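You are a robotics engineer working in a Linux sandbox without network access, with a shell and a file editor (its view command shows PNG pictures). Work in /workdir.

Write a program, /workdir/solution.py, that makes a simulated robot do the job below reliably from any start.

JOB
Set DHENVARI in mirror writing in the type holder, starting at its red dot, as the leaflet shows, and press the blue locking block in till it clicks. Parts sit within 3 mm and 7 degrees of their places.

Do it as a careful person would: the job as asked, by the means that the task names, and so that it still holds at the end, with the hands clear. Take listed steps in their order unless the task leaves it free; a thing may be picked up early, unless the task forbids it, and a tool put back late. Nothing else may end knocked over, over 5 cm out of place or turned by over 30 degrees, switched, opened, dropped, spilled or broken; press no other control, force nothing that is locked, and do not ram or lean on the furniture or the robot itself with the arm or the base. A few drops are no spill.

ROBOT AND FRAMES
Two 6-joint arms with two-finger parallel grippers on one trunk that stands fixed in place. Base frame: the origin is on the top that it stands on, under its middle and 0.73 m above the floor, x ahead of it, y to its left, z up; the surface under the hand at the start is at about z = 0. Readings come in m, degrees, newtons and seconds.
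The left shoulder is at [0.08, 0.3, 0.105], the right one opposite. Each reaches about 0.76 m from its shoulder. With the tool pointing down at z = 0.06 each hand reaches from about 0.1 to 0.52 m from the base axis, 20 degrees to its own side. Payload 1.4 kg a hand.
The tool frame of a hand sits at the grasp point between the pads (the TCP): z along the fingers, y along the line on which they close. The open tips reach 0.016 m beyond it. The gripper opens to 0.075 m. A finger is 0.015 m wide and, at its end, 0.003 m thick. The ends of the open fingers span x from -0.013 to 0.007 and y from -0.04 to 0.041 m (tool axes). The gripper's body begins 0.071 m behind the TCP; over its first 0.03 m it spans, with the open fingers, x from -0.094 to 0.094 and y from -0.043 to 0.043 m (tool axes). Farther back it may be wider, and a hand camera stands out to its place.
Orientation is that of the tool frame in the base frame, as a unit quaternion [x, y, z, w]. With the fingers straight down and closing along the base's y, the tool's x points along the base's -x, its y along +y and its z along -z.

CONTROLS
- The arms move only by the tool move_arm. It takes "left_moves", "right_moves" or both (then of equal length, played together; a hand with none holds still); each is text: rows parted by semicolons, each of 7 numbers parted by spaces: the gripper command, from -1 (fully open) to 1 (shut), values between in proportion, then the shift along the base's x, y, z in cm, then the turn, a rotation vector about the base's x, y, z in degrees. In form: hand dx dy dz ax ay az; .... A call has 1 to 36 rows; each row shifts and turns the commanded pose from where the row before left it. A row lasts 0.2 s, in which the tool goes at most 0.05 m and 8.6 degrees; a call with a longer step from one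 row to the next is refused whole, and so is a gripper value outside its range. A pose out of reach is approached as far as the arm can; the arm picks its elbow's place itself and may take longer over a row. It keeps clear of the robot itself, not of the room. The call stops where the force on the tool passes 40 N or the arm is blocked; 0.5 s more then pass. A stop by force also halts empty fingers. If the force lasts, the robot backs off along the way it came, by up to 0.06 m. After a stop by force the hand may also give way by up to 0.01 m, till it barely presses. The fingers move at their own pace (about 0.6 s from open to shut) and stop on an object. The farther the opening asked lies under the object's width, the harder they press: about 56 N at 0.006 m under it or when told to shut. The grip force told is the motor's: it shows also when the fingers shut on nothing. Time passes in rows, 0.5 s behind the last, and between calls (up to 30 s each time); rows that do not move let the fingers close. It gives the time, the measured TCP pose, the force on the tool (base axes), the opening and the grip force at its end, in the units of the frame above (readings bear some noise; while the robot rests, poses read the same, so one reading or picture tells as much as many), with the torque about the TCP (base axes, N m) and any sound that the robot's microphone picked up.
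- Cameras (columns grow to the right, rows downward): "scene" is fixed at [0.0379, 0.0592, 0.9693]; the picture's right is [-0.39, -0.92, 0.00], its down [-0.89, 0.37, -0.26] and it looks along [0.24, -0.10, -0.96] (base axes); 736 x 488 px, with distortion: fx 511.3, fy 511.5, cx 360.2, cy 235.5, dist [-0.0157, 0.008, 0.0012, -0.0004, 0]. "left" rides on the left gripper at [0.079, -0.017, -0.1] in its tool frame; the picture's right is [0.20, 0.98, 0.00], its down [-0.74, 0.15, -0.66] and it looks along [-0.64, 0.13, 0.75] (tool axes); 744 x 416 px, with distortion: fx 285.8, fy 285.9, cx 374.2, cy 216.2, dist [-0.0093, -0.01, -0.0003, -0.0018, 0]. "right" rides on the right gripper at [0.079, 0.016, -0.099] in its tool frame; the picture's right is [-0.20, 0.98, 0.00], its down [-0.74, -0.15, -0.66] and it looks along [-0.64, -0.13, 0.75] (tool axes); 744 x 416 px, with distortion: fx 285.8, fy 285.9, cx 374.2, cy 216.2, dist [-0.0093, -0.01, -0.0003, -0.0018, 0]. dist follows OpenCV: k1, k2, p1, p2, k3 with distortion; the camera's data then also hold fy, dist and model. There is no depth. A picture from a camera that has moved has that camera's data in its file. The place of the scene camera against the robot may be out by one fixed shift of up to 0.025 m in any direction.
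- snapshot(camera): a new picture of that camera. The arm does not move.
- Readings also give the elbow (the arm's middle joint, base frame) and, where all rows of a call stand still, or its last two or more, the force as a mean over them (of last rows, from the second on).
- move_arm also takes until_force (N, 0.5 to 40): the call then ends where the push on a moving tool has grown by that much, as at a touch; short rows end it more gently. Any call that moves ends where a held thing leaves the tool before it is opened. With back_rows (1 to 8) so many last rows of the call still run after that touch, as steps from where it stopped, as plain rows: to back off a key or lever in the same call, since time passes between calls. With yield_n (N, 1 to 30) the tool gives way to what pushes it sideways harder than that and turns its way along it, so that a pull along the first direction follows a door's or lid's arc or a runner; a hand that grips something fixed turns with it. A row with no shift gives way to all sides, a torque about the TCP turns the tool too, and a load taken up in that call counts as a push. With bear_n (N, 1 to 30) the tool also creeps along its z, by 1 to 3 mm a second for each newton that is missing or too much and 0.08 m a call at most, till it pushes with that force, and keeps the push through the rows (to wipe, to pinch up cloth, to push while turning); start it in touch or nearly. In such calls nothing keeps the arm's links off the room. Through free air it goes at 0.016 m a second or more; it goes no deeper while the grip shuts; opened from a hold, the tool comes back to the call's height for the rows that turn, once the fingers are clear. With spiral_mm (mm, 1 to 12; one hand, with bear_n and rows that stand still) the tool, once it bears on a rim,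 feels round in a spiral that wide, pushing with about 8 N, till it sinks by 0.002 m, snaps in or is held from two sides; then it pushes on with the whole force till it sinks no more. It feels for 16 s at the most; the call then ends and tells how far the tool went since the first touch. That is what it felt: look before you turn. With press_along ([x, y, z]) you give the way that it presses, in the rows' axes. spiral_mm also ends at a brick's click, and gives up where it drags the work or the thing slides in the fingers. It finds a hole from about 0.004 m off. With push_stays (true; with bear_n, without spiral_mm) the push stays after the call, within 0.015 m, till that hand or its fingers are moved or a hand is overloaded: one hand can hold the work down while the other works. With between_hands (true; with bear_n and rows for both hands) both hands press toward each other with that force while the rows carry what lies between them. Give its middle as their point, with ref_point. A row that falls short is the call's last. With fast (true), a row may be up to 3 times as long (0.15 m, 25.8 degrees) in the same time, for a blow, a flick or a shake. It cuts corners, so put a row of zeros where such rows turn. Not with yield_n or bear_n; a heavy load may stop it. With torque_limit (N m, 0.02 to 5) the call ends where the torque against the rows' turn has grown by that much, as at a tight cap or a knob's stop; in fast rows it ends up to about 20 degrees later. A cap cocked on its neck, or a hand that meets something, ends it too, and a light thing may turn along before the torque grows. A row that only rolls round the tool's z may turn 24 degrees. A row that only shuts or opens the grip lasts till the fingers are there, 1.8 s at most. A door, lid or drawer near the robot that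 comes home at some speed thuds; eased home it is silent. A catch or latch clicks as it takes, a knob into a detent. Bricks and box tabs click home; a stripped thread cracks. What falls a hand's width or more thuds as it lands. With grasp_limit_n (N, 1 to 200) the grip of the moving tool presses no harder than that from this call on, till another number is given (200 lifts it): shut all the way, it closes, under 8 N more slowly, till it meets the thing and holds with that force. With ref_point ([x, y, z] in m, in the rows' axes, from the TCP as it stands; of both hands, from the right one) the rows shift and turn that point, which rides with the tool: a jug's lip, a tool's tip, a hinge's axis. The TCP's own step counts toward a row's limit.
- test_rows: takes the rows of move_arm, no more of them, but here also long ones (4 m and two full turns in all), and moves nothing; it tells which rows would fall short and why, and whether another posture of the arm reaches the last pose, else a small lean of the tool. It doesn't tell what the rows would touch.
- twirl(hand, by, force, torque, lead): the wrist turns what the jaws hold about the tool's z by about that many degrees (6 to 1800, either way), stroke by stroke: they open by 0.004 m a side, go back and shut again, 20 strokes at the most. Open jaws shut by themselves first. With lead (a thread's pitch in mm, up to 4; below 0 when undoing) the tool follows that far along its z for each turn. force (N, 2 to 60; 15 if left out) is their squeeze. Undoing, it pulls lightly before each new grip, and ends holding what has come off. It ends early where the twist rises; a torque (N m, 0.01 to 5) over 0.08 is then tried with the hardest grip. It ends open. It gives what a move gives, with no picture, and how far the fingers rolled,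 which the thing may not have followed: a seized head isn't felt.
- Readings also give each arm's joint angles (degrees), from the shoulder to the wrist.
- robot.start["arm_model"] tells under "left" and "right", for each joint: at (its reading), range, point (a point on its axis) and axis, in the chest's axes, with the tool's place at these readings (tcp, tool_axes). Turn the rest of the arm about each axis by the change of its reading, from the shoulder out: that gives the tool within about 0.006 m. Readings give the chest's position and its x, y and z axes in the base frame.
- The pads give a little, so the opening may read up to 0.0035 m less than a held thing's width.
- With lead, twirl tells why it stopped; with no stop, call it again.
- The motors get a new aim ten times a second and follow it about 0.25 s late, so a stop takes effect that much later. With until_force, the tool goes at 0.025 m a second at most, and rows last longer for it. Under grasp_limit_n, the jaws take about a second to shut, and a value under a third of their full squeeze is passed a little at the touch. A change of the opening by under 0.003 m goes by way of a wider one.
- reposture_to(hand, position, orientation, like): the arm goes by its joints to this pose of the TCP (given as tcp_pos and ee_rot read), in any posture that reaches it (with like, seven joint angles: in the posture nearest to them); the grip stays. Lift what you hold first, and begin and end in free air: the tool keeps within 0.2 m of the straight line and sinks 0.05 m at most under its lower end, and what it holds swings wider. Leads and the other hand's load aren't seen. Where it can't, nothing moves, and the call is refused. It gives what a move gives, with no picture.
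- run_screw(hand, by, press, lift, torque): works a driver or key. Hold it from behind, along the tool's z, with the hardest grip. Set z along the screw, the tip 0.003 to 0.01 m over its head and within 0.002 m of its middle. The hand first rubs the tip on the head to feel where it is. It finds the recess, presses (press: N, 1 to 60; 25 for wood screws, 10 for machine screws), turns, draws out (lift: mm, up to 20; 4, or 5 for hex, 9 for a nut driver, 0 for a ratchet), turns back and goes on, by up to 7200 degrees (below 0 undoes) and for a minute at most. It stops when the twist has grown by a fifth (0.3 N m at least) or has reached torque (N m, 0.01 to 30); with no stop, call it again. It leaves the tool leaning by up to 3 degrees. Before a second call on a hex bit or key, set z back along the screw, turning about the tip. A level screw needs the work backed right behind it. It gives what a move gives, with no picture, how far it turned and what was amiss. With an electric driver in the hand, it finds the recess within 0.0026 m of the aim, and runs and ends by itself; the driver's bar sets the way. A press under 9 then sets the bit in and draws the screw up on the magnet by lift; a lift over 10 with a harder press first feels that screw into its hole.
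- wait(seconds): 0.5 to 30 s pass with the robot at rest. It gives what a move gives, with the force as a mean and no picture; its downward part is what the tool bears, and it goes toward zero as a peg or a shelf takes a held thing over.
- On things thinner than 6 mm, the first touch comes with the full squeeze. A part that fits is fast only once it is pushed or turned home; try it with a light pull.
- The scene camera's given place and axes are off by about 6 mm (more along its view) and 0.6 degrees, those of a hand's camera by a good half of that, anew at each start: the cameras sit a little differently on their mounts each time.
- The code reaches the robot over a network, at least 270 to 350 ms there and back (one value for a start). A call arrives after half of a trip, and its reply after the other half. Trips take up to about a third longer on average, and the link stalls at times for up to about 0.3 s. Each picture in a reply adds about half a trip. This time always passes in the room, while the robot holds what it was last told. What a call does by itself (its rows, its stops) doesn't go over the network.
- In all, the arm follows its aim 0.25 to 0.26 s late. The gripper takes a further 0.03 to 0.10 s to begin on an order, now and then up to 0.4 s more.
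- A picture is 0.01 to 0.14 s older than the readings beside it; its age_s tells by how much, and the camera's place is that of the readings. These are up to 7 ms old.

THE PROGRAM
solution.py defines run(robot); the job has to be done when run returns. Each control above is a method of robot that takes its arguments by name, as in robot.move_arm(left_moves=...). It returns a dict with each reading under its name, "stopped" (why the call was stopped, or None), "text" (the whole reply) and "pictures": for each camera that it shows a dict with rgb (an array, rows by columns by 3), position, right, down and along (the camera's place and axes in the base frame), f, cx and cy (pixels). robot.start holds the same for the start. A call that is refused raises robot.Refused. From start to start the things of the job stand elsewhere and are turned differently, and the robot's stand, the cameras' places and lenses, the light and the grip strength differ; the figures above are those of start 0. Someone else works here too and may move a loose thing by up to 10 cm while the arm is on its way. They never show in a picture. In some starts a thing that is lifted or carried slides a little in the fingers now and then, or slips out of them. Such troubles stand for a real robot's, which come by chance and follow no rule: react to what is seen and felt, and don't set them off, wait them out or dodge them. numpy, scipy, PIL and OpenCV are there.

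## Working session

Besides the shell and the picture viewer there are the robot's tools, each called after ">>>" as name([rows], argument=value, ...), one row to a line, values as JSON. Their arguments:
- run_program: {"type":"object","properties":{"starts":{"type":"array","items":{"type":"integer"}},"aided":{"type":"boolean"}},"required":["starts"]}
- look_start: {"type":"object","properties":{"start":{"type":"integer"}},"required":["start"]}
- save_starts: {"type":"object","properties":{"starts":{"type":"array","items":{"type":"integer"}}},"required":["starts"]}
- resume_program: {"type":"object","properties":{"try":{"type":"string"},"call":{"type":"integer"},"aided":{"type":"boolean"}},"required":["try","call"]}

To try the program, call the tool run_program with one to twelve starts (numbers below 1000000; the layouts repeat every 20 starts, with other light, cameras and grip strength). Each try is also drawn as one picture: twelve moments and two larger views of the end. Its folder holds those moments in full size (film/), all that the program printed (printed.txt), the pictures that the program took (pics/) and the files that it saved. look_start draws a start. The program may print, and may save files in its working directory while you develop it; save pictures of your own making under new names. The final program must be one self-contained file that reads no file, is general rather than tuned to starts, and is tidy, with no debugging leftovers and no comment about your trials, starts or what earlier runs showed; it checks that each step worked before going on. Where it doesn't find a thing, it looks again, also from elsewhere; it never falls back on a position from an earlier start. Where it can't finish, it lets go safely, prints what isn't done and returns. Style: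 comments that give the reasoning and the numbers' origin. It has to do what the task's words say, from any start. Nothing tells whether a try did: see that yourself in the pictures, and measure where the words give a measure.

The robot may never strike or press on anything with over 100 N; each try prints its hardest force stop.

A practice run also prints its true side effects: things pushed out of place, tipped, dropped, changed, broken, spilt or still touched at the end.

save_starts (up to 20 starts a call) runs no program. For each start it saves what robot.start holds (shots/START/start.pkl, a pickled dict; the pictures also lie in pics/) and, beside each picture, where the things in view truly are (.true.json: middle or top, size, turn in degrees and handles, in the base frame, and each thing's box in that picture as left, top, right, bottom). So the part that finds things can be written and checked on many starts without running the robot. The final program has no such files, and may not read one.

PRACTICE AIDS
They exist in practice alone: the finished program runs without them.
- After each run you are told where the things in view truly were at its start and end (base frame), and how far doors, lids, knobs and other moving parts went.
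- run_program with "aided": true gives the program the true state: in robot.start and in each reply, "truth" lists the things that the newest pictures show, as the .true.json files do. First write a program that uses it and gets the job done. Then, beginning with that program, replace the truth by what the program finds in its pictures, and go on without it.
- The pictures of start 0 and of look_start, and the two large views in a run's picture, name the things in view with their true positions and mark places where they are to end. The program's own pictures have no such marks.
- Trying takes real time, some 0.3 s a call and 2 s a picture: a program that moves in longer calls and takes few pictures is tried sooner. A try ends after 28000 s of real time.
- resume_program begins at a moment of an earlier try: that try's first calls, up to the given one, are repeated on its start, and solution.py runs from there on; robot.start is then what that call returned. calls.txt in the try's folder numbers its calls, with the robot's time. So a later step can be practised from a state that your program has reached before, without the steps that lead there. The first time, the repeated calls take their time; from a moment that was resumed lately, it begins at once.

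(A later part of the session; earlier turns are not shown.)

```bash
cd /workdir; wc -l src/*.py dev/*.py; cat src/a_head.py src/b_geom.py
```

```text
    26 src/a_head.py
   280 src/b_geom.py
   162 src/c_arm.py
   339 src/d_parts.py
   232 src/e_plan.py
   128 src/f_move.py
   273 src/g_look.py
   233 src/h_job.py
    21 dev/an2.py
    14 dev/an4.py
    70 dev/base.py
     7 dev/build.py
     9 dev/crop.py
    47 dev/debug.py
    19 dev/e1.py
    14 dev/e2.py
    28 dev/e3.py
    32 dev/e4.py
    19 dev/fing.py
    49 dev/fit1.py
    54 dev/fit2.py
    26 dev/geo.py
    16 dev/grab.py
     4 dev/heard.py
    25 dev/kin0.py
     9 dev/ld.py
    14 dev/lib.py
    32 dev/lk.py
    10 dev/lv.py
    15 dev/mont.py
    28 dev/replay.py
    11 dev/sets.py
    36 dev/t1.py
    39 dev/t10.py
    13 dev/t11.py
    16 dev/t12.py
    32 dev/t13.py
    32 dev/t14.py
    12 dev/t15.py
    14 dev/t16.py
    24 dev/t2.py
    27 dev/t3.py
    16 dev/t4.py
     9 dev/t5.py
    13 dev/t6.py
    33 dev/t7.py
    33 dev/t8.py
    16 dev/t9.py
  2611 total
import copy
import heapq
import itertools

import cv2
import numpy as np
from scipy.spatial.transform import Rotation

MM = 0.001
DEG = np.pi / 180
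UP = np.array([0.0, 0.0, 1.0])
HANDS = ("left", "right")

# ------------------------------------------------------------------------------- the kit
# All planning is done in the kit's frame: origin on the table under the middle of the slot,
# x toward the handle, y away from the red dot. Sizes are measured on the kit itself.
HOLDER_TOP = 34 * MM
HOLDER_HALF = (40 * MM, 86.5 * MM)
SLOT_HALF = (10.7 * MM, 64.5 * MM)
SLOT_FLOOR = 24 * MM
RED_DOT = np.array([0.0, -75.5 * MM, HOLDER_TOP])
BOARD_TOP = 12 * MM
BOARD_X = (-90 * MM, 170 * MM)
BOARD_HALF_Y = 360 * MM
RAIL_X = 162 * MM
RAIL_TOP = 36 * MM


# ------------------------------------------------------------------------------- geometry
def rot(vector):
    return cv2.Rodrigues(np.asarray(vector, float))[0]


def rot_z(angle):
    return rot([0, 0, angle])


def rotvec(matrix):
    return Rotation.from_matrix(matrix).as_rotvec()


def cross_matrix(v):
    return np.array([[0, -v[2], v[1]], [v[2], 0, -v[0]], [-v[1], v[0], 0]])


def norm(v):
    return np.linalg.norm(v, axis=-1)


def levelling(direction, goal):
    """The least rotation that turns one unit vector into another."""
    axis = np.cross(direction, goal)
    return rot(axis * np.arctan2(norm(axis), np.dot(direction, goal)) / max(norm(axis), 1e-9))


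class Pose:
    """A rigid frame: position p and axes R (as columns)."""

    def __init__(self, p=(0, 0, 0), R=None):
        self.p = np.array(p, float)
        self.R = np.eye(3) if R is None else np.array(R, float)

    def __mul__(self, other):
        return Pose(self.p + self.R @ other.p, self.R @ other.R)

    def inverse(self):
        return Pose(-self.R.T @ self.p, self.R.T)

    def apply(self, points):
        return np.asarray(points) @ self.R.T + self.p

    def shifted(self, by):
        return Pose(self.p + by, self.R)

    def moved(self, twist):
        """Shifted by twist[:3] and turned about its own origin by twist[3:] (outer axes)."""
        return Pose(self.p + twist[:3], rot(twist[3:]) @ self.R)

    def minus(self, other):
        """The twist that moves other onto this pose."""
        return np.r_[self.p - other.p, rotvec(self.R @ other.R.T)]


def pointing_down(yaw, tilt=0.0):
    """Tool axes: fingers down, the camera on the side opposite to yaw, raised by tilt."""
    return rot_z(yaw) @ np.diag([-1.0, 1.0, -1.0]) @ rot([0, tilt, 0])


def corners(size):
    return np.array(list(itertools.product((-0.5, 0.5), repeat=3))) * size


def sample(image, pixels):
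    """Bilinear values of an image at an array of (column, row) places."""
    flat = pixels.reshape(-1, 2).astype(np.float32)
    count = len(flat)
    grid = np.pad(flat, ((0, -count % 1024), (0, 0))).reshape(-1, 1024, 2)
    values = cv2.remap(image, grid, None, cv2.INTER_LINEAR, borderMode=cv2.BORDER_REPLICATE)
    return values.reshape((-1,) + image.shape[2:])[:count].reshape(pixels.shape[:-1] + image.shape[2:])


# ------------------------------------------------------------------------------- pictures
# Sections through a finger in tool axes: z, x from, x to, thickness (from its outline in the
# hand cameras' pictures). The body behind the fingers follows the data sheet.
FINGER_SECTIONS = np.array([(16, -5, 3, 2), (0, -12, 6, 6), (-30, -40, 7, 16),
                            (-52, -80, 7, 27), (-66, -90, 7, 27)]) * MM
BODY_BOX = np.array([(-94, 2), (-46, 46), (-101, -68)]) * MM


def gripper_hulls(opening):
    """Corner points (tool axes) of the two fingers and of the body."""
    fingers = [np.array([(x, side * (opening / 2 + y), z) for z, x0, x1, thick in FINGER_SECTIONS
                         for x in (x0, x1) for y in (0, thick)]) for side in (-1, 1)]
    return fingers + [np.array(list(itertools.product(*BODY_BOX)))]


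class View:
    """One picture with its lens and the camera's pose (x right, y down, z along the view)."""

    def __init__(self, picture):
        self.rgb = np.asarray(picture["rgb"])
        self.focal = np.array([picture["f"], picture.get("fy", picture["f"])])
        self.middle = np.array([picture["cx"], picture["cy"]])
        self.dist = np.array(picture.get("dist", np.zeros(5)), float)
        axes = np.array([picture["right"], picture["down"], picture["along"]]).T
        self.pose = Pose(picture["position"], Rotation.from_matrix(axes).as_matrix())
        self.free = np.ones(self.rgb.shape[:2], np.float32)   # 0 where the gripper hides the view

    def at(self, pose):
        other = copy.copy(self)
        other.pose = pose
        return other

    def log_colour(self):
        """Logarithms make contrasts independent of the light; the offset tames dark grain."""
        return np.log(self.rgb.astype(np.float32) + 16)

    def project(self, points):
        local = (np.asarray(points) - self.pose.p) @ self.pose.R
        depth = np.maximum(local[..., 2], 1e-3)
        x, y = local[..., 0] / depth, local[..., 1] / depth
        r2 = np.minimum(x * x + y * y, 2.6)   # the lens model holds only out to the corners
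        k1, k2, p1, p2 = self.dist[:4]
        radial = 1 + k1 * r2 + k2 * r2 * r2
        bent = np.stack([x * radial + 2 * p1 * x * y + p2 * (r2 + 2 * x * x),
                         y * radial + p1 * (r2 + 2 * y * y) + 2 * p2 * x * y], -1)
        return np.clip(bent * self.focal + self.middle, -4000, 4000)

    def rays(self, pixels):
        pixels = np.asarray(pixels, float)
        scaled = ((pixels - self.middle) / self.focal).reshape(-1, 1, 2)
        flat = cv2.undistortPoints(scaled, np.eye(3), self.dist).reshape(pixels.shape)
        return np.concatenate([flat, np.ones(pixels.shape[:-1] + (1,))], -1) @ self.pose.R.T

    def on_plane(self, pixels, height):
        """Where the pixels' rays meet a level plane (very far off for rays that rise)."""
        rays = self.rays(pixels)
        return self.pose.p + rays * ((height - self.pose.p[2]) / np.minimum(rays[..., 2:], -1e-3))

    def sees(self, points, margin=3):
        pixels = self.project(points)
        size = np.array(self.rgb.shape[1::-1])
        inside = ((pixels >= margin) & (pixels <= size - 1 - margin)).all(-1)
        ahead = (np.asarray(points) - self.pose.p) @ self.pose.R[:, 2] > 0.02
        return inside & ahead & (sample(self.free, pixels) > 0.5)

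    def hide(self, points, grow=0):
        """Marks the outline of a convex thing as hidden."""
        hull = cv2.convexHull(np.round(self.project(points)).astype(np.int32))
        cv2.fillConvexPoly(self.free, hull, 0)
        if grow:
            cv2.polylines(self.free, [hull], True, 0, 2 * grow)

    def pixel_rates(self, points):
        """How the points' pixels change with a twist of the camera: (points, 2, 6)."""
        step = 1e-4
        here = self.project(points)
        return np.stack([self.at(self.pose.moved(step * unit)).project(points) - here
                         for unit in np.eye(6)], -1) / step


def find_red_dots(view):
    """Pixels of round, pure red spots (the handle is browner and long)."""
    red, green, blue = np.moveaxis(view.rgb.astype(np.float32), -1, 0)
    mask = (red > 1.35 * green) & (red > 50) & (np.abs(green - blue) < 0.15 * red)
    mask = cv2.morphologyEx(mask.astype(np.uint8), cv2.MORPH_OPEN, np.ones((3, 3)))
    count, labels, stats, centres = cv2.connectedComponentsWithStats(mask)
    dots = []
    for i in range(1, count):
        if 15 < stats[i, cv2.CC_STAT_AREA] < 1500:
            outline = view.on_plane(np.argwhere(labels == i)[:, ::-1], HOLDER_TOP)[:, :2]
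            # A disc's radius is twice the spread of its points; the dot's is 5.5 mm.
            radii = 2 * np.sqrt(np.maximum(np.linalg.eigvalsh(np.cov(outline.T)), 0))
            if radii[0] > 3.8 * MM and radii[1] < 7.2 * MM:
                dots.append(centres[i])
    return dots


def kit_edges(camera):
    """The kit's straight edges that a camera at this place can see: (from, to)."""
    hx, hy = HOLDER_HALF
    sx, sy = SLOT_HALF
    edges = []
    for s in (-1, 1):
        edges += [((s * hx, -hy, HOLDER_TOP), (s * hx, hy, HOLDER_TOP)),
                  ((-hx, s * hy, HOLDER_TOP), (hx, s * hy, HOLDER_TOP)),
                  ((s * sx, -hy, HOLDER_TOP), (s * sx, hy, HOLDER_TOP)),
                  ((-sx, s * sy, HOLDER_TOP), (sx, s * sy, HOLDER_TOP)),
                  ((BOARD_X[0], s * BOARD_HALF_Y, BOARD_TOP), (RAIL_X, s * BOARD_HALF_Y, BOARD_TOP))]
        if s * camera[0] > hx + 0.02:
            edges.append(((s * hx, -hy, BOARD_TOP), (s * hx, hy, BOARD_TOP)))
        if s * camera[1] > hy + 0.02:
            edges.append(((-hx, s * hy, BOARD_TOP), (hx, s * hy, BOARD_TOP)))
    along_y = [(BOARD_X[0], BOARD_TOP), (BOARD_X[1], RAIL_TOP)]
    if camera[0] < RAIL_X - 0.02:
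        along_y += [(RAIL_X, BOARD_TOP), (RAIL_X, RAIL_TOP)]
    edges += [((x, -BOARD_HALF_Y, z), (x, BOARD_HALF_Y, z)) for x, z in along_y]
    return np.array(edges)


def edge_pieces(view, edges, length):
    """Cuts edges into visible pieces of about that many pixels: middles, normals, edge numbers."""
    middles, normals, owners = [], [], []
    for number, (start, end) in enumerate(edges):
        points = np.linspace(start, end, 200)
        pixels = view.project(points)
        seen = view.sees(points, 6) & (norm(points - view.pose.p) < 0.45)
        steps = norm(np.diff(pixels, axis=0)) * (seen[1:] & seen[:-1])
        way = np.cumsum(steps)
        count = int(way[-1] / length)
        for i in np.searchsorted(way, (np.arange(count) + 0.5) * way[-1] / max(count, 1)):
            along = (pixels[i + 1] - pixels[i]) / steps[i]
            middles.append(points[i])
            normals.append((-along[1], along[0]))
            owners.append(number)
    return np.reshape(middles, (-1, 3)), np.reshape(normals, (-1, 2)), np.array(owners, int)


def edge_peaks(view, image, pixels, normals, reach, length=12, keep=5):
    """Offsets along the normals, and strengths (0 to 1), of the best edges near the pixels.

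    The blurred square of the gradient peaks on steps and on the middle of thin seams alike."""
    offsets = np.arange(-reach - 3, reach + 3.01, 0.5)
    along = np.linspace(-length / 2, length / 2, 7)[:, None] * normals[:, None, ::-1] * (1, -1)
    across = pixels[:, None] + offsets[:, None] * normals[:, None]
    profile = sample(image, across[:, :, None] + along[:, None]).mean(2)
    energy = (np.gradient(profile, 0.5, axis=1) ** 2).mean(-1).astype(np.float32)
    energy = np.sqrt(cv2.GaussianBlur(energy, (13, 1), 2.2))
    before, here, after = energy[:, :-2], energy[:, 1:-1], energy[:, 2:]
    size = np.array(view.rgb.shape[1::-1])
    usable = (sample(view.free, across) > 0.5) & ((across > 1) & (across < size - 2)).all(-1)
    peak = (here > before) & (here >= after) & (np.abs(offsets[1:-1]) <= reach) & usable[:, 1:-1]
    # Grain gives gradients near 0.006 a pixel, the faintest true edges about 0.03.
    strength = np.where(peak, here ** 2 / (here ** 2 + 0.025 ** 2), 0)
    place = offsets[1:-1] + 0.25 * (after - before) / np.maximum(2 * here - before - after, 1e-9)
    best = np.argsort(-here * peak, axis=1)[:, :keep]
    return np.take_along_axis(place, best, 1), np.take_along_axis(strength, best, 1)


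def match_edges(rates, offsets, strengths, starts, prior_mean, prior_info, widths):
    """Fits several guesses to the edge peaks by soft assignment with a narrowing window.

    Returns the best guess, its score, and each piece's weight and matched offset."""
    x = np.array(starts, float)
    for width in widths:
        miss = offsets - (x @ rates.T)[:, :, None]
        vote = strengths * np.exp(-0.5 * (miss / width) ** 2)
        total = vote.sum(-1)
        weight = total / (total + 0.15) / width ** 2
        target = (vote * offsets).sum(-1) / (total + 1e-9)
        info = (weight[:, None] * rates.T) @ rates + prior_info
        x = np.linalg.solve(info, ((weight * target) @ rates + prior_info @ prior_mean)[..., None])[..., 0]
    off_prior = x - prior_mean
    scores = vote.max(-1).sum(-1) - 0.5 * ((off_prior @ prior_info) * off_prior).sum(-1)
    best = np.argmax(scores)
    return x[best], scores[best], weight[best] * widths[-1] ** 2, target[best]


def fit_kit(view, covariance):
    """Finds the camera's pose from the kit's edges, given a guess with this covariance.

    Returns the pose, the information matrix of the edges alone, the pose's offset that they
    ask for (as information vector) and the share of the edges that matched; or None."""
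    image, guess = view.log_colour(), view.pose
    prior_info = np.linalg.inv(covariance)
    random = np.random.default_rng(0)
    for stage in range(3):
        points, normals, owners = edge_pieces(view, kit_edges(view.pose.p), 14)
        if len(points) < 12:
            return None
        rates = np.einsum("ni,nij->nj", normals, view.pixel_rates(points))
        spread = np.sqrt(np.percentile(((rates @ covariance) * rates).sum(1), 80))
        reach = (np.clip(3.5 * spread, 5, 45), 5, 3)[stage]
        offsets, strengths = edge_peaks(view, image, view.project(points), normals, reach,
                                        keep=int(3 + reach / 6))
        starts, widths = np.zeros((1, 6)), [1.2, 1.0, 0.8, 0.8, 0.8]
        if stage == 0:
            starts = random.multivariate_normal(np.zeros(6), covariance, int(np.clip(25 * spread, 20, 400)))
            widths = np.geomspace(np.clip(spread / 2, 1.5, 5), 1.2, 12)
        twist, _, weight, target = match_edges(rates, offsets, strengths, starts,
                                               guess.minus(view.pose), prior_info, widths)
        view = view.at(view.pose.moved(twist))
    # The pieces of one edge share its errors (bevels, glints), so they count as about four.
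    shared = weight / (1 + np.bincount(owners, weight)[owners] / 4) / 0.5 ** 2
    info = (shared * rates.T) @ rates
    return view.pose, info, (shared * (target - rates @ twist)) @ rates, weight.mean()
```

```bash
cd /workdir; cat src/c_arm.py src/d_parts.py
```

```text
# ------------------------------------------------------------------------------- arm model
JOINTS = [0, 1, 3, 4, 5, 6]            # the third entry of the robot's lists is no joint
LINK_MASSES = np.array([1.2, 1.0, 0.45, 0.4, 0.8])   # rough; only the sag's shape rests on them
# What is not known of an arm, as slices of one vector, and how large it may be (data sheet).
OFFSETS, SAG, BASE, MOUNT = slice(0, 6), slice(6, 12), slice(12, 18), slice(18, 24)
ERROR_SIZES = np.r_[np.array([1, 1, 1, 2.5, 1.5, 2.5]) * DEG, np.array([0.01, 0.15, 0.2, 0.8, 0.8, 0.01]) * DEG,
                    np.array([15, 15, 5]) * MM, np.array([0.25, 0.4, 1.5]) * DEG, [3.5 * MM] * 3, [0.35 * DEG] * 3]
# What one picture's camera pose may differ from the calibrated model (play in the gears).
PLAY = np.diag(np.r_[[0.6 * MM] * 3, [0.2 * DEG] * 3] ** 2)


class ArmModel:
    """Kinematics of one arm, both as the motors read it and as calibrated against the kit."""

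    def __init__(self, start, hand):
        model = start["arm_model"][hand]
        chest = Pose(start["chest position"], np.array(start["chest axes"]).T)
        axes = np.array(model["axis"])[JOINTS] @ chest.R.T
        # The arms mirror each other; here every joint counts as the right arm's does.
        signs = np.sign(axes[range(6), [2, 1, 1, 1, 0, 2]]) * (1, 1, 1, 1, -1, -1)
        self.axes = axes * (signs / norm(axes))[:, None]
        self.points = chest.apply(np.array(model["point"])[JOINTS])
        self.rest = np.radians(model["at"])[JOINTS] * signs
        self.range = np.sort(np.radians(model["range"])[JOINTS] * signs[:, None])
        self.tool = chest * Pose(model["tcp"], Rotation.from_matrix(np.array(model["tool_axes"]).T).as_matrix())
        # Where the last two axes meet, in tool axes.
        self.centre = self.tool.inverse().apply(self.points[5] + self.axes[5] * ((self.points[4] - self.points[5]) @ self.axes[5]))
        self.mount = self.tool.inverse() * View(start["pictures"][hand]).pose
        self.base = Pose()                # first guess of the robot's frame in the kit's frame
        self.errors = np.zeros(len(ERROR_SIZES))
        self.covariance = np.diag(ERROR_SIZES ** 2)
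        self.sightings = []               # (joint angles, camera pose, information, pull)
        self.mount_sighting = (np.zeros((6, 6)), np.zeros(6))

    def chain(self, q):
        """The tool's pose, and each joint's axis and point, in the robot's frame."""
        R, p = np.eye(3), np.zeros(3)
        axes, points = np.empty((6, 3)), np.empty((6, 3))
        for j, angle in enumerate(q - self.rest):
            axes[j], points[j] = R @ self.axes[j], R @ self.points[j] + p
            R = R @ rot(self.axes[j] * angle)
            p = points[j] - R @ self.points[j]
        return Pose(p, R) * self.tool, axes, points

    def read_pose(self, q):
        return self.chain(q)[0]

    def flat(self, vector):
        """A vector in the plane of the arm at rest, as a complex number (outward + i up)."""
        return complex(vector[0] * self.axes[1, 1] - vector[1] * self.axes[1, 0], vector[2])

    def solve(self, pose):
        """Joint angles at which the motors read this pose (elbow up), or None."""
        across, (foot, shoulder, elbow, wrist) = self.axes[1], self.points[:4]
        centre = pose.apply(self.centre) - foot
        swing = np.angle(complex(self.flat(centre).real, centre @ across))
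        axes = rot_z(-swing) @ pose.R @ self.tool.R.T   # how the hand is turned from its rest
        roll_axis = axes @ self.axes[5]
        pitch = self.flat(roll_axis) / self.flat(self.axes[5])
        pitch /= abs(pitch)
        reach = (complex(norm(centre[:2]), centre[2]) + pitch * self.flat(wrist - self.tool.apply(self.centre))
                 - self.flat(shoulder - foot))
        upper, fore = self.flat(elbow - shoulder), self.flat(wrist - elbow)
        cosine = (abs(reach) ** 2 + abs(upper) ** 2 - abs(fore) ** 2) / (2 * abs(reach * upper))
        if abs(cosine) >= 1:
            return None
        raised = reach * abs(upper / reach) * np.exp(1j * np.arccos(cosine))
        slopes = -np.angle([raised / upper, (reach - raised) / fore, pitch])
        sideways = np.arcsin(self.axes[5] @ across) - np.arcsin(np.clip(roll_axis @ across, -1, 1))
        unrolled = rot(across * slopes[2]) @ rot(self.axes[4] * sideways)
        rolled = unrolled.T @ axes @ self.axes[4]
        roll = np.arctan2(rolled @ cross_matrix(self.axes[5]) @ self.axes[4], rolled @ self.axes[4])
        return self.rest + (swing, slopes[0], slopes[1] - slopes[0], slopes[2] - slopes[1], sideways, roll)

    def margin(self, q):
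        """How far the joints are from their stops, and the elbow from being straight."""
        if q is None:
            return -np.inf
        return min((q - self.range[:, 0]).min(), (self.range[:, 1] - q).min(), q[2] - 20 * DEG)

    def gravity_torques(self, q):
        tool, axes, points = self.chain(q)
        centres = np.vstack([(points[1:5] + points[2:6]) / 2, tool.apply([-0.04, 0, -0.09])])
        beyond = np.triu(np.ones((6, 6)))[:, 1:] * LINK_MASSES
        levers = beyond @ centres - beyond.sum(1)[:, None] * points
        return -9.81 * (levers[:, 1] * axes[:, 0] - levers[:, 0] * axes[:, 1])

    def true_base(self):
        """The robot's frame in the kit's frame; its error turns about the shoulder."""
        return (self.base * Pose(self.points[0])).moved(self.errors[BASE]) * Pose(-self.points[0])

    def true_mount(self):
        return self.mount.moved(self.errors[MOUNT])

    def bent(self, q):
        return q + self.errors[OFFSETS] + self.errors[SAG] * self.gravity_torques(q)

    def true_pose(self, q):
        return self.true_base() * self.read_pose(self.bent(q))

    def true_solve(self, pose, with_sag=True):
        """Motor angles that truly put the tool at this pose in the kit's frame, or None."""
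        bent = self.solve(self.true_base().inverse() * pose)
        if bent is None:
            return None
        q = bent - self.errors[OFFSETS]
        return q + bent - self.bent(q) if with_sag else q

    def camera(self, q):
        """The camera's pose in the kit's frame, and its rates with the arm's errors (6 x 24)."""
        base, torques = self.true_base(), self.gravity_torques(q)
        tool, axes, points = self.chain(q + self.errors[OFFSETS] + self.errors[SAG] * torques)
        tool, axes, points = base * tool, axes @ base.R.T, base.apply(points)
        camera = tool * self.true_mount()
        rates = np.zeros((6, len(self.errors)))
        rates[:, OFFSETS] = np.vstack([np.cross(axes, camera.p - points).T, axes.T])
        rates[:, SAG] = rates[:, OFFSETS] * torques
        rates[:, BASE] = np.eye(6)
        rates[:3, BASE][:, 3:] = -cross_matrix(camera.p - base.apply(self.points[0]))
        rates[:, MOUNT] = np.kron(np.eye(2), tool.R)
        return camera, rates

    def calibrate(self):
        """Least-squares estimate of the arm's errors from all its sightings of the kit."""
        for _ in range(2):
            info = np.diag(ERROR_SIZES ** -2.0)
            pull = -info @ self.errors
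            info[MOUNT, MOUNT] += self.mount_sighting[0]
            pull[MOUNT] += self.mount_sighting[1] - self.mount_sighting[0] @ self.errors[MOUNT]
            for q, seen, seen_info, seen_pull in self.sightings:
                camera, rates = self.camera(q)
                soften = np.linalg.inv(np.eye(6) + seen_info @ PLAY)
                info += rates.T @ soften @ seen_info @ rates
                pull += rates.T @ soften @ (seen_info @ seen.minus(camera) + seen_pull)
            self.covariance = np.linalg.inv(info)
            self.errors = self.errors + self.covariance @ pull

    def sight_fingertips(self, views, opening):
        """Fixes the camera's place on the hand by where the open fingertips show."""
        # Over several pictures the ground is bright somewhere, while the fingers stay black.
        greys = [view.rgb.mean(-1) for view in views]
        grey = np.percentile([g / np.median(g) for g in greys], 75, axis=0).astype(np.float32)
        view = views[0].at(self.true_mount())
        tips = np.array([(4 * MM, side * (opening / 2 + 2.1 * MM), 15.3 * MM) for side in (-1, 1)])
        misses = []
        for pixel in view.project(tips):
            window = cv2.resize(cv2.getRectSubPix(grey, (61, 61), tuple(pixel)), None, fx=4, fy=4,
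                                interpolation=cv2.INTER_CUBIC)
            dark = window < np.percentile(window, [3, 60]) @ (0.6, 0.4)
            _, labels, stats, _ = cv2.connectedComponentsWithStats(dark.astype(np.uint8))
            finger = np.argwhere(labels == 1 + np.argmax(stats[1:, cv2.CC_STAT_AREA]))
            apex = finger[finger[:, 0] < finger[:, 0].min() + 12].mean(0)[::-1]
            misses += list((apex + 0.5) / 4 - 30.5)
        rates = view.pixel_rates(tips).reshape(4, 6)
        spread = rates @ self.covariance[MOUNT, MOUNT] @ rates.T + np.eye(4)
        if misses @ np.linalg.solve(spread, misses) > 25:
            return False
        self.mount_sighting = (rates.T @ rates / 0.7 ** 2, rates.T @ (misses + rates @ self.errors[MOUNT]) / 0.7 ** 2)
        self.calibrate()
        return True


# ------------------------------------------------------------------------------- the parts
READABLE = 0.3       # seen flatter than this cosine, a face is under 10 pixels high
GRAIN = 0.025        # a picture's noise, in the logarithm of its brightness
RELIEF = 1.4 * MM    # how far a letter stands over the dark shoulder of its slug


class Kind:
    """A sort of part. Its axes: x along the line of type, y up the letter, z out of the face."""

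    def __init__(self, name, width, outlines=(), height=24, symmetric=False):
        self.name, self.symmetric = name, symmetric
        self.size = np.array([width, 20, height]) * MM
        self.relief = 0 if name == "block" else RELIEF
        # The face as a picture of 0.1 mm pixels, blurred as the cameras blur it.
        ink = np.zeros((281, 281), np.float32)
        cv2.fillPoly(ink, [np.round(np.reshape(o, (-1, 2)) * 10 + 140).astype(np.int32) for o in outlines], 1)
        self.ink = cv2.GaussianBlur(ink, (0, 0), 6)
        # Test points keep 1 mm from the face's edges, which glint.
        x, y = np.meshgrid(np.linspace(1 - width / 2, width / 2 - 1, width), np.linspace(-9, 9, 21))
        self.face = np.stack([x.ravel(), y.ravel(), np.full(x.size, height / 2)], -1) * MM
        self.face_ink = self.ink_at(self.face)

    def ink_at(self, points):
        return sample(self.ink, points[..., :2] / MM * 10 + 140)


def oval(half_x, half_y):
    return [(half_x * np.cos(a), half_y * np.sin(a)) for a in np.arange(24) * 15 * DEG]


# Widths and mirrored letters (x, y, x, y, ... in mm), traced from pictures of the slugs.
SLUGS = {kind.name: kind for kind in [
    Kind("D", 15, [(5.8, 7.4, 0.5, 7.4, -2.3, 6.6, -4.4, 4.9, -5.6, 2.4, -5.9, 0, -5.6, -2.4, -4.4, -4.9, -2.3, -6.6,
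                    0.5, -7.4, 5.8, -7.4),
                   (3.2, 4.6, -0.4, 4.3, -2.1, 3.1, -3, 1.2, -3, -1.2, -2.1, -3.1, -0.4, -4.3, 3.2, -4.6)]),
    Kind("H", 15, [(-6, 7.4, -6, -7.4, -3.2, -7.4, -3.2, -1.4, 3.2, -1.4, 3.2, -7.4, 6, -7.4, 6, 7.4, 3.2, 7.4,
                    3.2, 1.4, -3.2, 1.4, -3.2, 7.4)], symmetric=True),
    Kind("E", 13, [(-4.8, 7.4, -4.8, 4.6, 1.6, 4.6, 1.6, 1.35, -4.4, 1.35, -4.4, -1.35, 1.6, -1.35, 1.6, -4.6,
                    -4.8, -4.6, -4.8, -7.4, 4.8, -7.4, 4.8, 7.4)]),
    Kind("N", 15, [(6.3, 7.4, 3.7, 7.4, -3.6, -2.4, -3.6, 7.4, -6.3, 7.4, -6.3, -7.4, -3.7, -7.4, 3.6, 2.4,
                    3.6, -7.4, 6.3, -7.4)], symmetric=True),
    Kind("V", 14, [(-5.6, 7.4, -0.5, -7.4, 0.5, -7.4, 5.6, 7.4, 2.9, 7.4, 0, -1.2, -2.9, 7.4)]),
    Kind("A", 16, [(-1, 7.4, -6.5, -7.4, -3.8, -7.4, -2.1, -3.4, 2.1, -3.4, 3.8, -7.4, 6.5, -7.4, 1, 7.4),
                   (0, 2.4, -1.1, -0.6, 1.1, -0.6)]),
    Kind("R", 14, [(5.3, 7.4, 0, 7.3, -2.3, 5.6, -3, 2.7, -1.6, -0.7, -5.5, -7.4, -2.4, -7.4, 1.6, -1.6, 2.6, -1.6,
                    2.6, -7.4, 5.3, -7.4), (2.6, 4.7, 0.7, 4.5, -0.1, 3.1, 0.7, 1.7, 2.6, 1.3)]),
    Kind("I", 8, [(-1.5, 7.4, -1.5, -7.4, 1.5, -7.4, 1.5, 7.4)], symmetric=True),
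    Kind("O", 16, [oval(6.7, 7.4), oval(3.9, 4.4)], symmetric=True),
    Kind("S", 13, [(-3.9, 6.6, -4.7, 5.7, -4.5, 2.8, -0.4, 4.6, 1.1, 4.3, 1.7, 3.5, 0.7, 2.2, -4, -0.5, -5.1, -3.1,
                    -4.4, -5.3, -3.3, -6.4, -0.5, -7.3, 1.9, -7.3, 3.9, -6.6, 4.7, -5.7, 4.5, -2.8, 0.4, -4.6,
                    -1.1, -4.3, -1.7, -3.5, -0.7, -2.2, 4, 0.5, 5.1, 3.1, 4.4, 5.3, 3.3, 6.4, 0.5, 7.3, -1.9, 7.3)],
         symmetric=True)]}
BLOCK = Kind("block", 18, height=21, symmetric=True)
UNREAD = [Kind("?", 8), Kind("?", 14)]   # slugs whose letter has not been seen yet
FACE_UP, FACE_DOWN = np.eye(3), rot([np.pi, 0, 0])
RESTS = [FACE_UP, rot([0, 90 * DEG, 0]), rot([90 * DEG, 0, 0])]   # the ways for a plain box to rest


class Part:
    """A part as last seen. The distance of that sighting tells how exact it is."""

    def __init__(self, kind, pose, distance=np.inf):
        self.kind, self.pose, self.distance = kind, pose, distance
        # One picture tells a letter that stands face up; all else takes a look from several sides.
        self.sure = kind.name in SLUGS and self.upright()

    def corners(self):
        return self.pose.apply(corners(self.kind.size))

    def upright(self):
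        return self.pose.R[2, 2] > 0.9


def half_height(kind, R):
    return np.abs(R[..., 2, :]) @ kind.size / 2


def depth_in_board(points):
    x, y = points[..., 0], np.abs(points[..., 1])
    return np.minimum(np.minimum(x - BOARD_X[0], BOARD_X[1] - x), BOARD_HALF_Y - y)


def ground(points):
    """Height of the surface that would bear a part at these places."""
    x, y = points[..., 0], np.abs(points[..., 1])
    return np.select([(np.abs(x) < 3 * MM) & (y < SLOT_HALF[1]),
                      (np.abs(x) < HOLDER_HALF[0]) & (y < HOLDER_HALF[1]),
                      depth_in_board(points) > -3 * MM],
                     [SLOT_FLOOR, HOLDER_TOP, BOARD_TOP], 0.0)


LEVELS = (0.0, BOARD_TOP, SLOT_FLOOR, HOLDER_TOP)
# A box's twelve edges: the signs of their two faces, and five points on each (in sizes).
EDGE_FACES = np.array([e for e in itertools.product((-1, 0, 1), repeat=3) if e.count(0) == 1])
EDGE_POINTS = EDGE_FACES[:, None] / 2 + (EDGE_FACES == 0)[:, None] * np.linspace(-0.38, 0.38, 5)[:, None]
SLIDE_AND_TURN = np.array([[MM, 0, 0, 0, 0, 0], [0, MM, 0, 0, 0, 0], [0, 0, 0, 0, 0, 5 * DEG]])


def letter_patterns():
    """Every letter at every 10 degrees on a common grid of 1 mm: the ink and the face's area."""
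    x, y = np.meshgrid(*[np.arange(-10, 11) * MM] * 2)
    grid = np.stack([x.ravel(), y.ravel(), np.zeros(x.size)], -1)
    names = [(kind, rot_z(step * 10 * DEG)) for kind in SLUGS.values() for step in range(36)]
    area = np.array([(np.abs(grid @ R) < kind.size / 2 - 0.4 * MM).all(-1) for kind, R in names], np.float32)
    ink = np.array([kind.ink_at(grid @ R) for kind, R in names])
    ink = (ink - (ink * area).sum(1, keepdims=True) / area.sum(1, keepdims=True)) * area
    return names, ink / norm(ink)[:, None], area


PATTERN_NAMES, PATTERN_INK, PATTERN_AREA = letter_patterns()


def refine(finders, kind, pose, freedoms=SLIDE_AND_TURN, steps=(1, 0.5, 0.25, 0.12), cost=None):
    """Climbs to the best score in these pictures by ever smaller steps: score and part."""
    moves = np.array(list(itertools.product((0, -1, 1), repeat=len(freedoms)))) @ freedoms
    for step in steps:
        for _ in range(5):
            p = pose.p + step * moves[:, :3]
            R = Rotation.from_rotvec(step * moves[:, 3:]).as_matrix() @ pose.R
            scores = sum(finder.score(kind, p, R) for finder in finders) - (cost(p, R) if cost else 0)
            best = np.argmax(scores)
            pose = Pose(p[best], R[best])
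            if best == 0:
                break
    return scores[best], Part(kind, pose, min(norm(pose.p - finder.view.pose.p) for finder in finders))


def best_fit(finders, guesses):
    """Refines each guess (kind, pose) roughly and the best one fully."""
    _, part = max((refine(finders, *guess, steps=(1, 0.5)) for guess in guesses), key=lambda fit: fit[0])
    return refine(finders, part.kind, part.pose, steps=(0.25, 0.12))[1]


def plain_box(finders, pixel, kinds, rests):
    """The best box near this pixel of the first picture, judged by its edges alone, or None."""
    span = np.arange(-len(finders), len(finders) + 1) * 3 * MM
    shifts = np.array([(x, y, 0) for x in span for y in span])
    guesses = []
    for level, kind, rest in itertools.product(LEVELS, kinds, rests):
        centres = finders[0].view.on_plane(pixel, level + half_height(kind, rest)) + shifts
        if (ground(centres) == level).any():
            R = np.repeat([rot_z(step * 15 * DEG) @ rest for step in range(12)], len(shifts), 0)
            p = np.tile(centres, (12, 1))
            scores = sum(finder.outline_score(kind, p, R, reach=2.5) for finder in finders)
            guesses += [(scores[i], kind, Pose(p[i], R[i])) for i in np.argsort(-scores)[:3]]
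    guesses = [guess[1:] for guess in sorted(guesses, key=lambda guess: -guess[0])[:6 * len(finders)]]
    return best_fit(finders, guesses) if guesses else None


def read_ends(finders, box):
    """Reads the letter on one end of a slug's box; if none shows, it is on the end seen least."""
    ends = sorted((Part(box.kind, box.pose * Pose(R=turn), box.distance) for turn in (FACE_UP, FACE_DOWN)),
                  key=lambda end: max(finder.facing(end.pose) for finder in finders))
    guesses = []
    for end, kind, quarter in itertools.product(ends, SLUGS.values(), range(4)):
        R = end.pose.R @ rot_z(quarter * 90 * DEG)
        rise = half_height(kind, R) - half_height(box.kind, box.pose.R)
        alike = abs(kind.size[0] - box.kind.size[0]) < 3 * MM and abs(rise) < 3.5 * MM
        if alike and any(finder.facing(end.pose) > READABLE for finder in finders):
            guesses.append((kind, Pose(box.pose.p + rise * UP, R)))
    if guesses:
        part = best_fit(finders, guesses)
        if max(finder.scores(part)[0] for finder in finders) > 0.8:
            return part
    return ends[0]


class PartFinder:
    """Finds and measures parts in one picture whose camera pose is known."""

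    def __init__(self, view):
        self.view = view
        self.colour = cv2.GaussianBlur(view.log_colour(), (0, 0), 0.7)
        self.light = np.log(cv2.GaussianBlur(view.rgb.astype(np.float32).mean(-1), (0, 0), 0.6) + 40)
        # The board is grey, so its red-to-blue ratio is the picture's colour cast.
        warmth = self.colour[..., 0] - self.colour[..., 2]
        board = np.stack(np.meshgrid(np.linspace(*BOARD_X, 30), np.linspace(-1, 1, 80) * BOARD_HALF_Y, BOARD_TOP), -1)
        board = board[view.sees(board) & (ground(board) == BOARD_TOP)]
        if len(board) > 20:
            warmth = warmth - np.median(sample(warmth, view.project(board)))
        # In that logarithmic ratio brass lies at 0.4 to 1.2, the block at -0.7 to -1.2 and
        # bare steel above -0.3. The handle is told from brass by its lack of green.
        redness = self.colour[..., 0] - self.colour[..., 1]
        self.brass = np.clip((warmth - 0.1) / 0.3, 0, 1) * (redness < 0.2 + 0.25 * warmth)
        self.blue = np.clip((-warmth - 0.25) / 0.4, 0, 1)

    def outline_score(self, kind, p, R, reach=1.2):
        """For each pose, how well the box's edges lie on the picture's (0 to 1)."""
        view = self.view
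        eye = np.einsum("nji,nj->ni", R, view.pose.p - p)
        facing = (eye[:, None] * EDGE_FACES > kind.size / 2).sum(-1)   # 1: outline, 2: inner edge
        body = EDGE_POINTS * (kind.size - kind.relief * UP) - kind.relief / 2 * UP
        pixels = view.project(p[:, None, None] + body @ R.transpose(0, 2, 1)[:, None])
        along = pixels[:, :, -1] - pixels[:, :, 0]
        length = norm(along) + 1e-6
        normal = along[..., ::-1] * (1, -1) / length[..., None]
        normal *= np.sign((normal * (pixels[:, :, 2] - view.project(p)[:, None])).sum(-1, keepdims=True))
        step = reach * normal[:, :, None]
        contrast = ((sample(self.colour, pixels + step) - sample(self.colour, pixels - step)) ** 2).mean(-1)
        stuff = self.blue if kind is BLOCK else self.brass
        filled = sample(stuff, pixels - 1.5 * step) - sample(stuff, pixels + 1.5 * step)
        inside = ((pixels > 2) & (pixels < np.array(self.light.shape[::-1]) - 3)).all(-1)
        visible = (sample(view.free, pixels + step) * inside) * length[..., None]
        edges, rim = visible * (facing > 0)[..., None], visible * (facing == 1)[..., None]
        # A contrast of 0.25 counts half; the added pixels make a mostly hidden box score low.
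        return (0.6 * (edges * contrast / (contrast + 0.25 ** 2)).sum((1, 2)) / (edges.sum((1, 2)) + 30)
                + 0.4 * (rim * filled).sum((1, 2)) / (rim.sum((1, 2)) + 30))

    def facing(self, pose):
        """The cosine of the angle under which a part's face is seen."""
        toward = self.view.pose.p - pose.p
        return pose.R[:, 2] @ toward / norm(toward)

    def letter_score(self, kind, p, R):
        """For each pose, the correlation of the face with the letter (0 if mostly hidden)."""
        if kind.name not in SLUGS or self.facing(Pose(p[0], R[0])) < READABLE:
            return np.zeros(len(p))
        points = p[:, None] + kind.face @ R.transpose(0, 2, 1)
        # A slanted ray that misses the letter's top meets its flank, the shoulder or what lies behind.
        ray = (p[0] - self.view.pose.p) @ R[0]
        below = kind.face + kind.relief * ray / max(-ray[2], 0.3 * norm(ray))
        shown = np.maximum(kind.face_ink, 0.6 * kind.ink_at(below))
        on_slug = (np.abs(below) < kind.size / 2 - 0.9 * MM)[:, :2].all(-1) | (kind.face_ink > 0.8)
        visible = self.view.sees(points, 1)
        weight = visible * on_slug * 1.0
        # The hand's shadow often lies across the face, so a slope is taken off with the mean.
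        slope = weight[..., None] * (kind.face / kind.face[-1])
        inverse = np.linalg.inv(slope.transpose(0, 2, 1) @ slope + 1e-3 * np.eye(3))
        light, ink = [values * weight - (slope @ inverse @ ((values * weight)[:, None] @ slope).transpose(0, 2, 1))[..., 0]
                      for values in (sample(self.light, self.view.project(points)), shown)]
        match = (light * ink).sum(1) / (np.sqrt((light ** 2).sum(1) + GRAIN ** 2 * weight.sum(1)) * norm(ink) + 1e-6)
        return match * np.clip(visible.mean(1) / 0.8, 0, 1)

    def score(self, kind, p, R):
        # An I fits a stroke of most other letters too, so its match counts for less.
        return self.outline_score(kind, p, R) + (1.7 if kind.name == "I" else 2) * self.letter_score(kind, p, R)

    def scores(self, part):
        """The letter's and the outline's score of one part."""
        arguments = (part.kind, part.pose.p[None], part.pose.R[None])
        return self.letter_score(*arguments)[0], self.outline_score(*arguments)[0]

    def shows(self, part):
        """Whether the picture bears out a part that is expected there."""
        letter, outline = self.scores(part)
        if part.kind.name in SLUGS and self.facing(part.pose) > READABLE + 0.15:
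            return letter > 0.8 or (letter > 0.65 and outline > 0.55)
        return outline > 0.45

    def standing_slug(self, blob):
        """The best match for a slug that stands face up in this blob of pixels, or None."""
        outline = cv2.convexHull(blob.astype(np.int32))
        covered = cv2.fillConvexPoly(np.zeros_like(self.light), outline, 1)
        cv2.polylines(covered, [outline], True, 1, 7)
        guesses = []
        for level in LEVELS:
            # Seen from any side, a point low inside the slug lies behind brass.
            spots = self.view.on_plane(outline[:, 0], level + 7 * MM)
            low, high = spots.min(0), spots.max(0)
            if norm(high - low) > 0.25:
                continue
            x, y = np.meshgrid(*[np.arange(low[i] - 13 * MM, high[i] + 14 * MM, MM) for i in (0, 1)])
            plane = np.stack([x, y, np.full(x.shape, level + 24 * MM)], -1)
            centres = plane[10:-10, 10:-10] - 12 * MM * UP
            possible = (ground(centres) == level) & (sample(covered, self.view.project(centres - 5 * MM * UP)) > 0)
            if not possible.any():
                continue
            windows = np.lib.stride_tricks.sliding_window_view(sample(self.light, self.view.project(plane)), (21, 21))
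            light, centres = windows[possible].reshape(-1, 441) - np.mean(self.light), centres[possible]
            area = PATTERN_AREA.sum(1)
            spread = light ** 2 @ PATTERN_AREA.T - (light @ PATTERN_AREA.T) ** 2 / area
            match = light @ PATTERN_INK.T / np.sqrt(np.maximum(spread, 0) + GRAIN ** 2 * area)
            for first in range(0, len(PATTERN_NAMES), 36):
                place, turn = np.unravel_index(np.argmax(match[:, first:first + 36]), (len(match), 36))
                kind, R = PATTERN_NAMES[first + turn]
                guesses.append((match[place, first + turn], kind, Pose(centres[place], R)))
        guesses = [guess[1:] for guess in sorted(guesses, key=lambda guess: -guess[0])[:4] if guess[0] > 0.6]
        return best_fit([self], guesses) if guesses else None

    def blobs(self, mask):
        """Pixels of each patch that is about as large as a part and lies in front of the rail."""
        mask = cv2.morphologyEx(mask.astype(np.uint8), cv2.MORPH_CLOSE, np.ones((5, 5)))
        count, labels, stats, centres = cv2.connectedComponentsWithStats(mask)
        for i in range(1, count):
            spot = self.view.on_plane(centres[i], BOARD_TOP + 12 * MM)
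            distance = norm(spot - self.view.pose.p)
            area = stats[i, cv2.CC_STAT_AREA] * (distance / self.view.focal[0] / MM) ** 2
            if distance < 0.3 and spot[0] < RAIL_X + 15 * MM and area > 45 and stats[i, cv2.CC_STAT_AREA] > 80:
                yield np.argwhere(labels == i)[:, ::-1].astype(float)

    def find_all(self, known=()):
        """Every part in the picture besides the known ones."""
        search = self.view.at(self.view.pose)
        search.free = self.view.free.copy()
        # The rail, the leaflet behind it, the board's sides and the handle have colours like brass.
        coloured = np.argwhere(np.maximum(self.brass, self.blue) > 0.5)
        if len(coloured) == 0:
            return []
        table, low, high = (self.view.on_plane(coloured[:, ::-1], height) for height in (0, BOARD_TOP, RAIL_TOP))
        behind = np.maximum(low[:, 0], high[:, 0]) > RAIL_X - 1.5 * MM
        side = (depth_in_board(table) > -1.5 * MM) & (depth_in_board(low) < 1.5 * MM)
        middle = (low + high) / 2
        handle = (np.abs(middle[:, 1]) < 13 * MM) & (np.abs(middle[:, 0] - 0.09) < 0.045)
        search.free[tuple(coloured[behind | side | handle].T)] = 0
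        for part in known:
            search.hide(part.corners(), 3)
        found = []
        for _ in range(3):   # parts that overlap in the picture come off one at a time
            new = [self.slug_in(blob) for blob in self.blobs(self.brass * search.free > 0.5)]
            new = [part for part in new if part and all(norm(part.pose.p - old.pose.p) > 7 * MM for old in found)]
            for part in new:
                search.hide(part.corners(), 3)
            found += new
            if not new:
                break
        for blob in self.blobs(self.blue * search.free > 0.5):
            part = plain_box([self], blob.mean(0), [BLOCK], RESTS)
            if self.plausible(part):
                found.append(part)
        return found

    def plausible(self, box):
        """Edges alone tell little, so such a box has to be wholly in view."""
        return (box is not None and self.scores(box)[1] > 0.6
                and self.view.sees(box.pose.apply(corners(box.kind.size + 4 * MM))).all())

    def slug_in(self, blob):
        part = self.standing_slug(blob)
        if part:
            letter, outline = self.scores(part)
            # Half a letter can pass for another, and any stroke for an I.
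            stroke = part.kind.name == "I"
            whole = self.view.sees(part.pose.apply(part.kind.face * (2.5 if stroke else 1.15, 1.1, 1))).all()
            if letter > 0.82 and outline > (0.45 if stroke else 0.3 if letter < 0.93 else 0.1):
                return part if whole else None
        box = plain_box([self], blob.mean(0), UNREAD, RESTS)
        return box if self.plausible(box) else None
```

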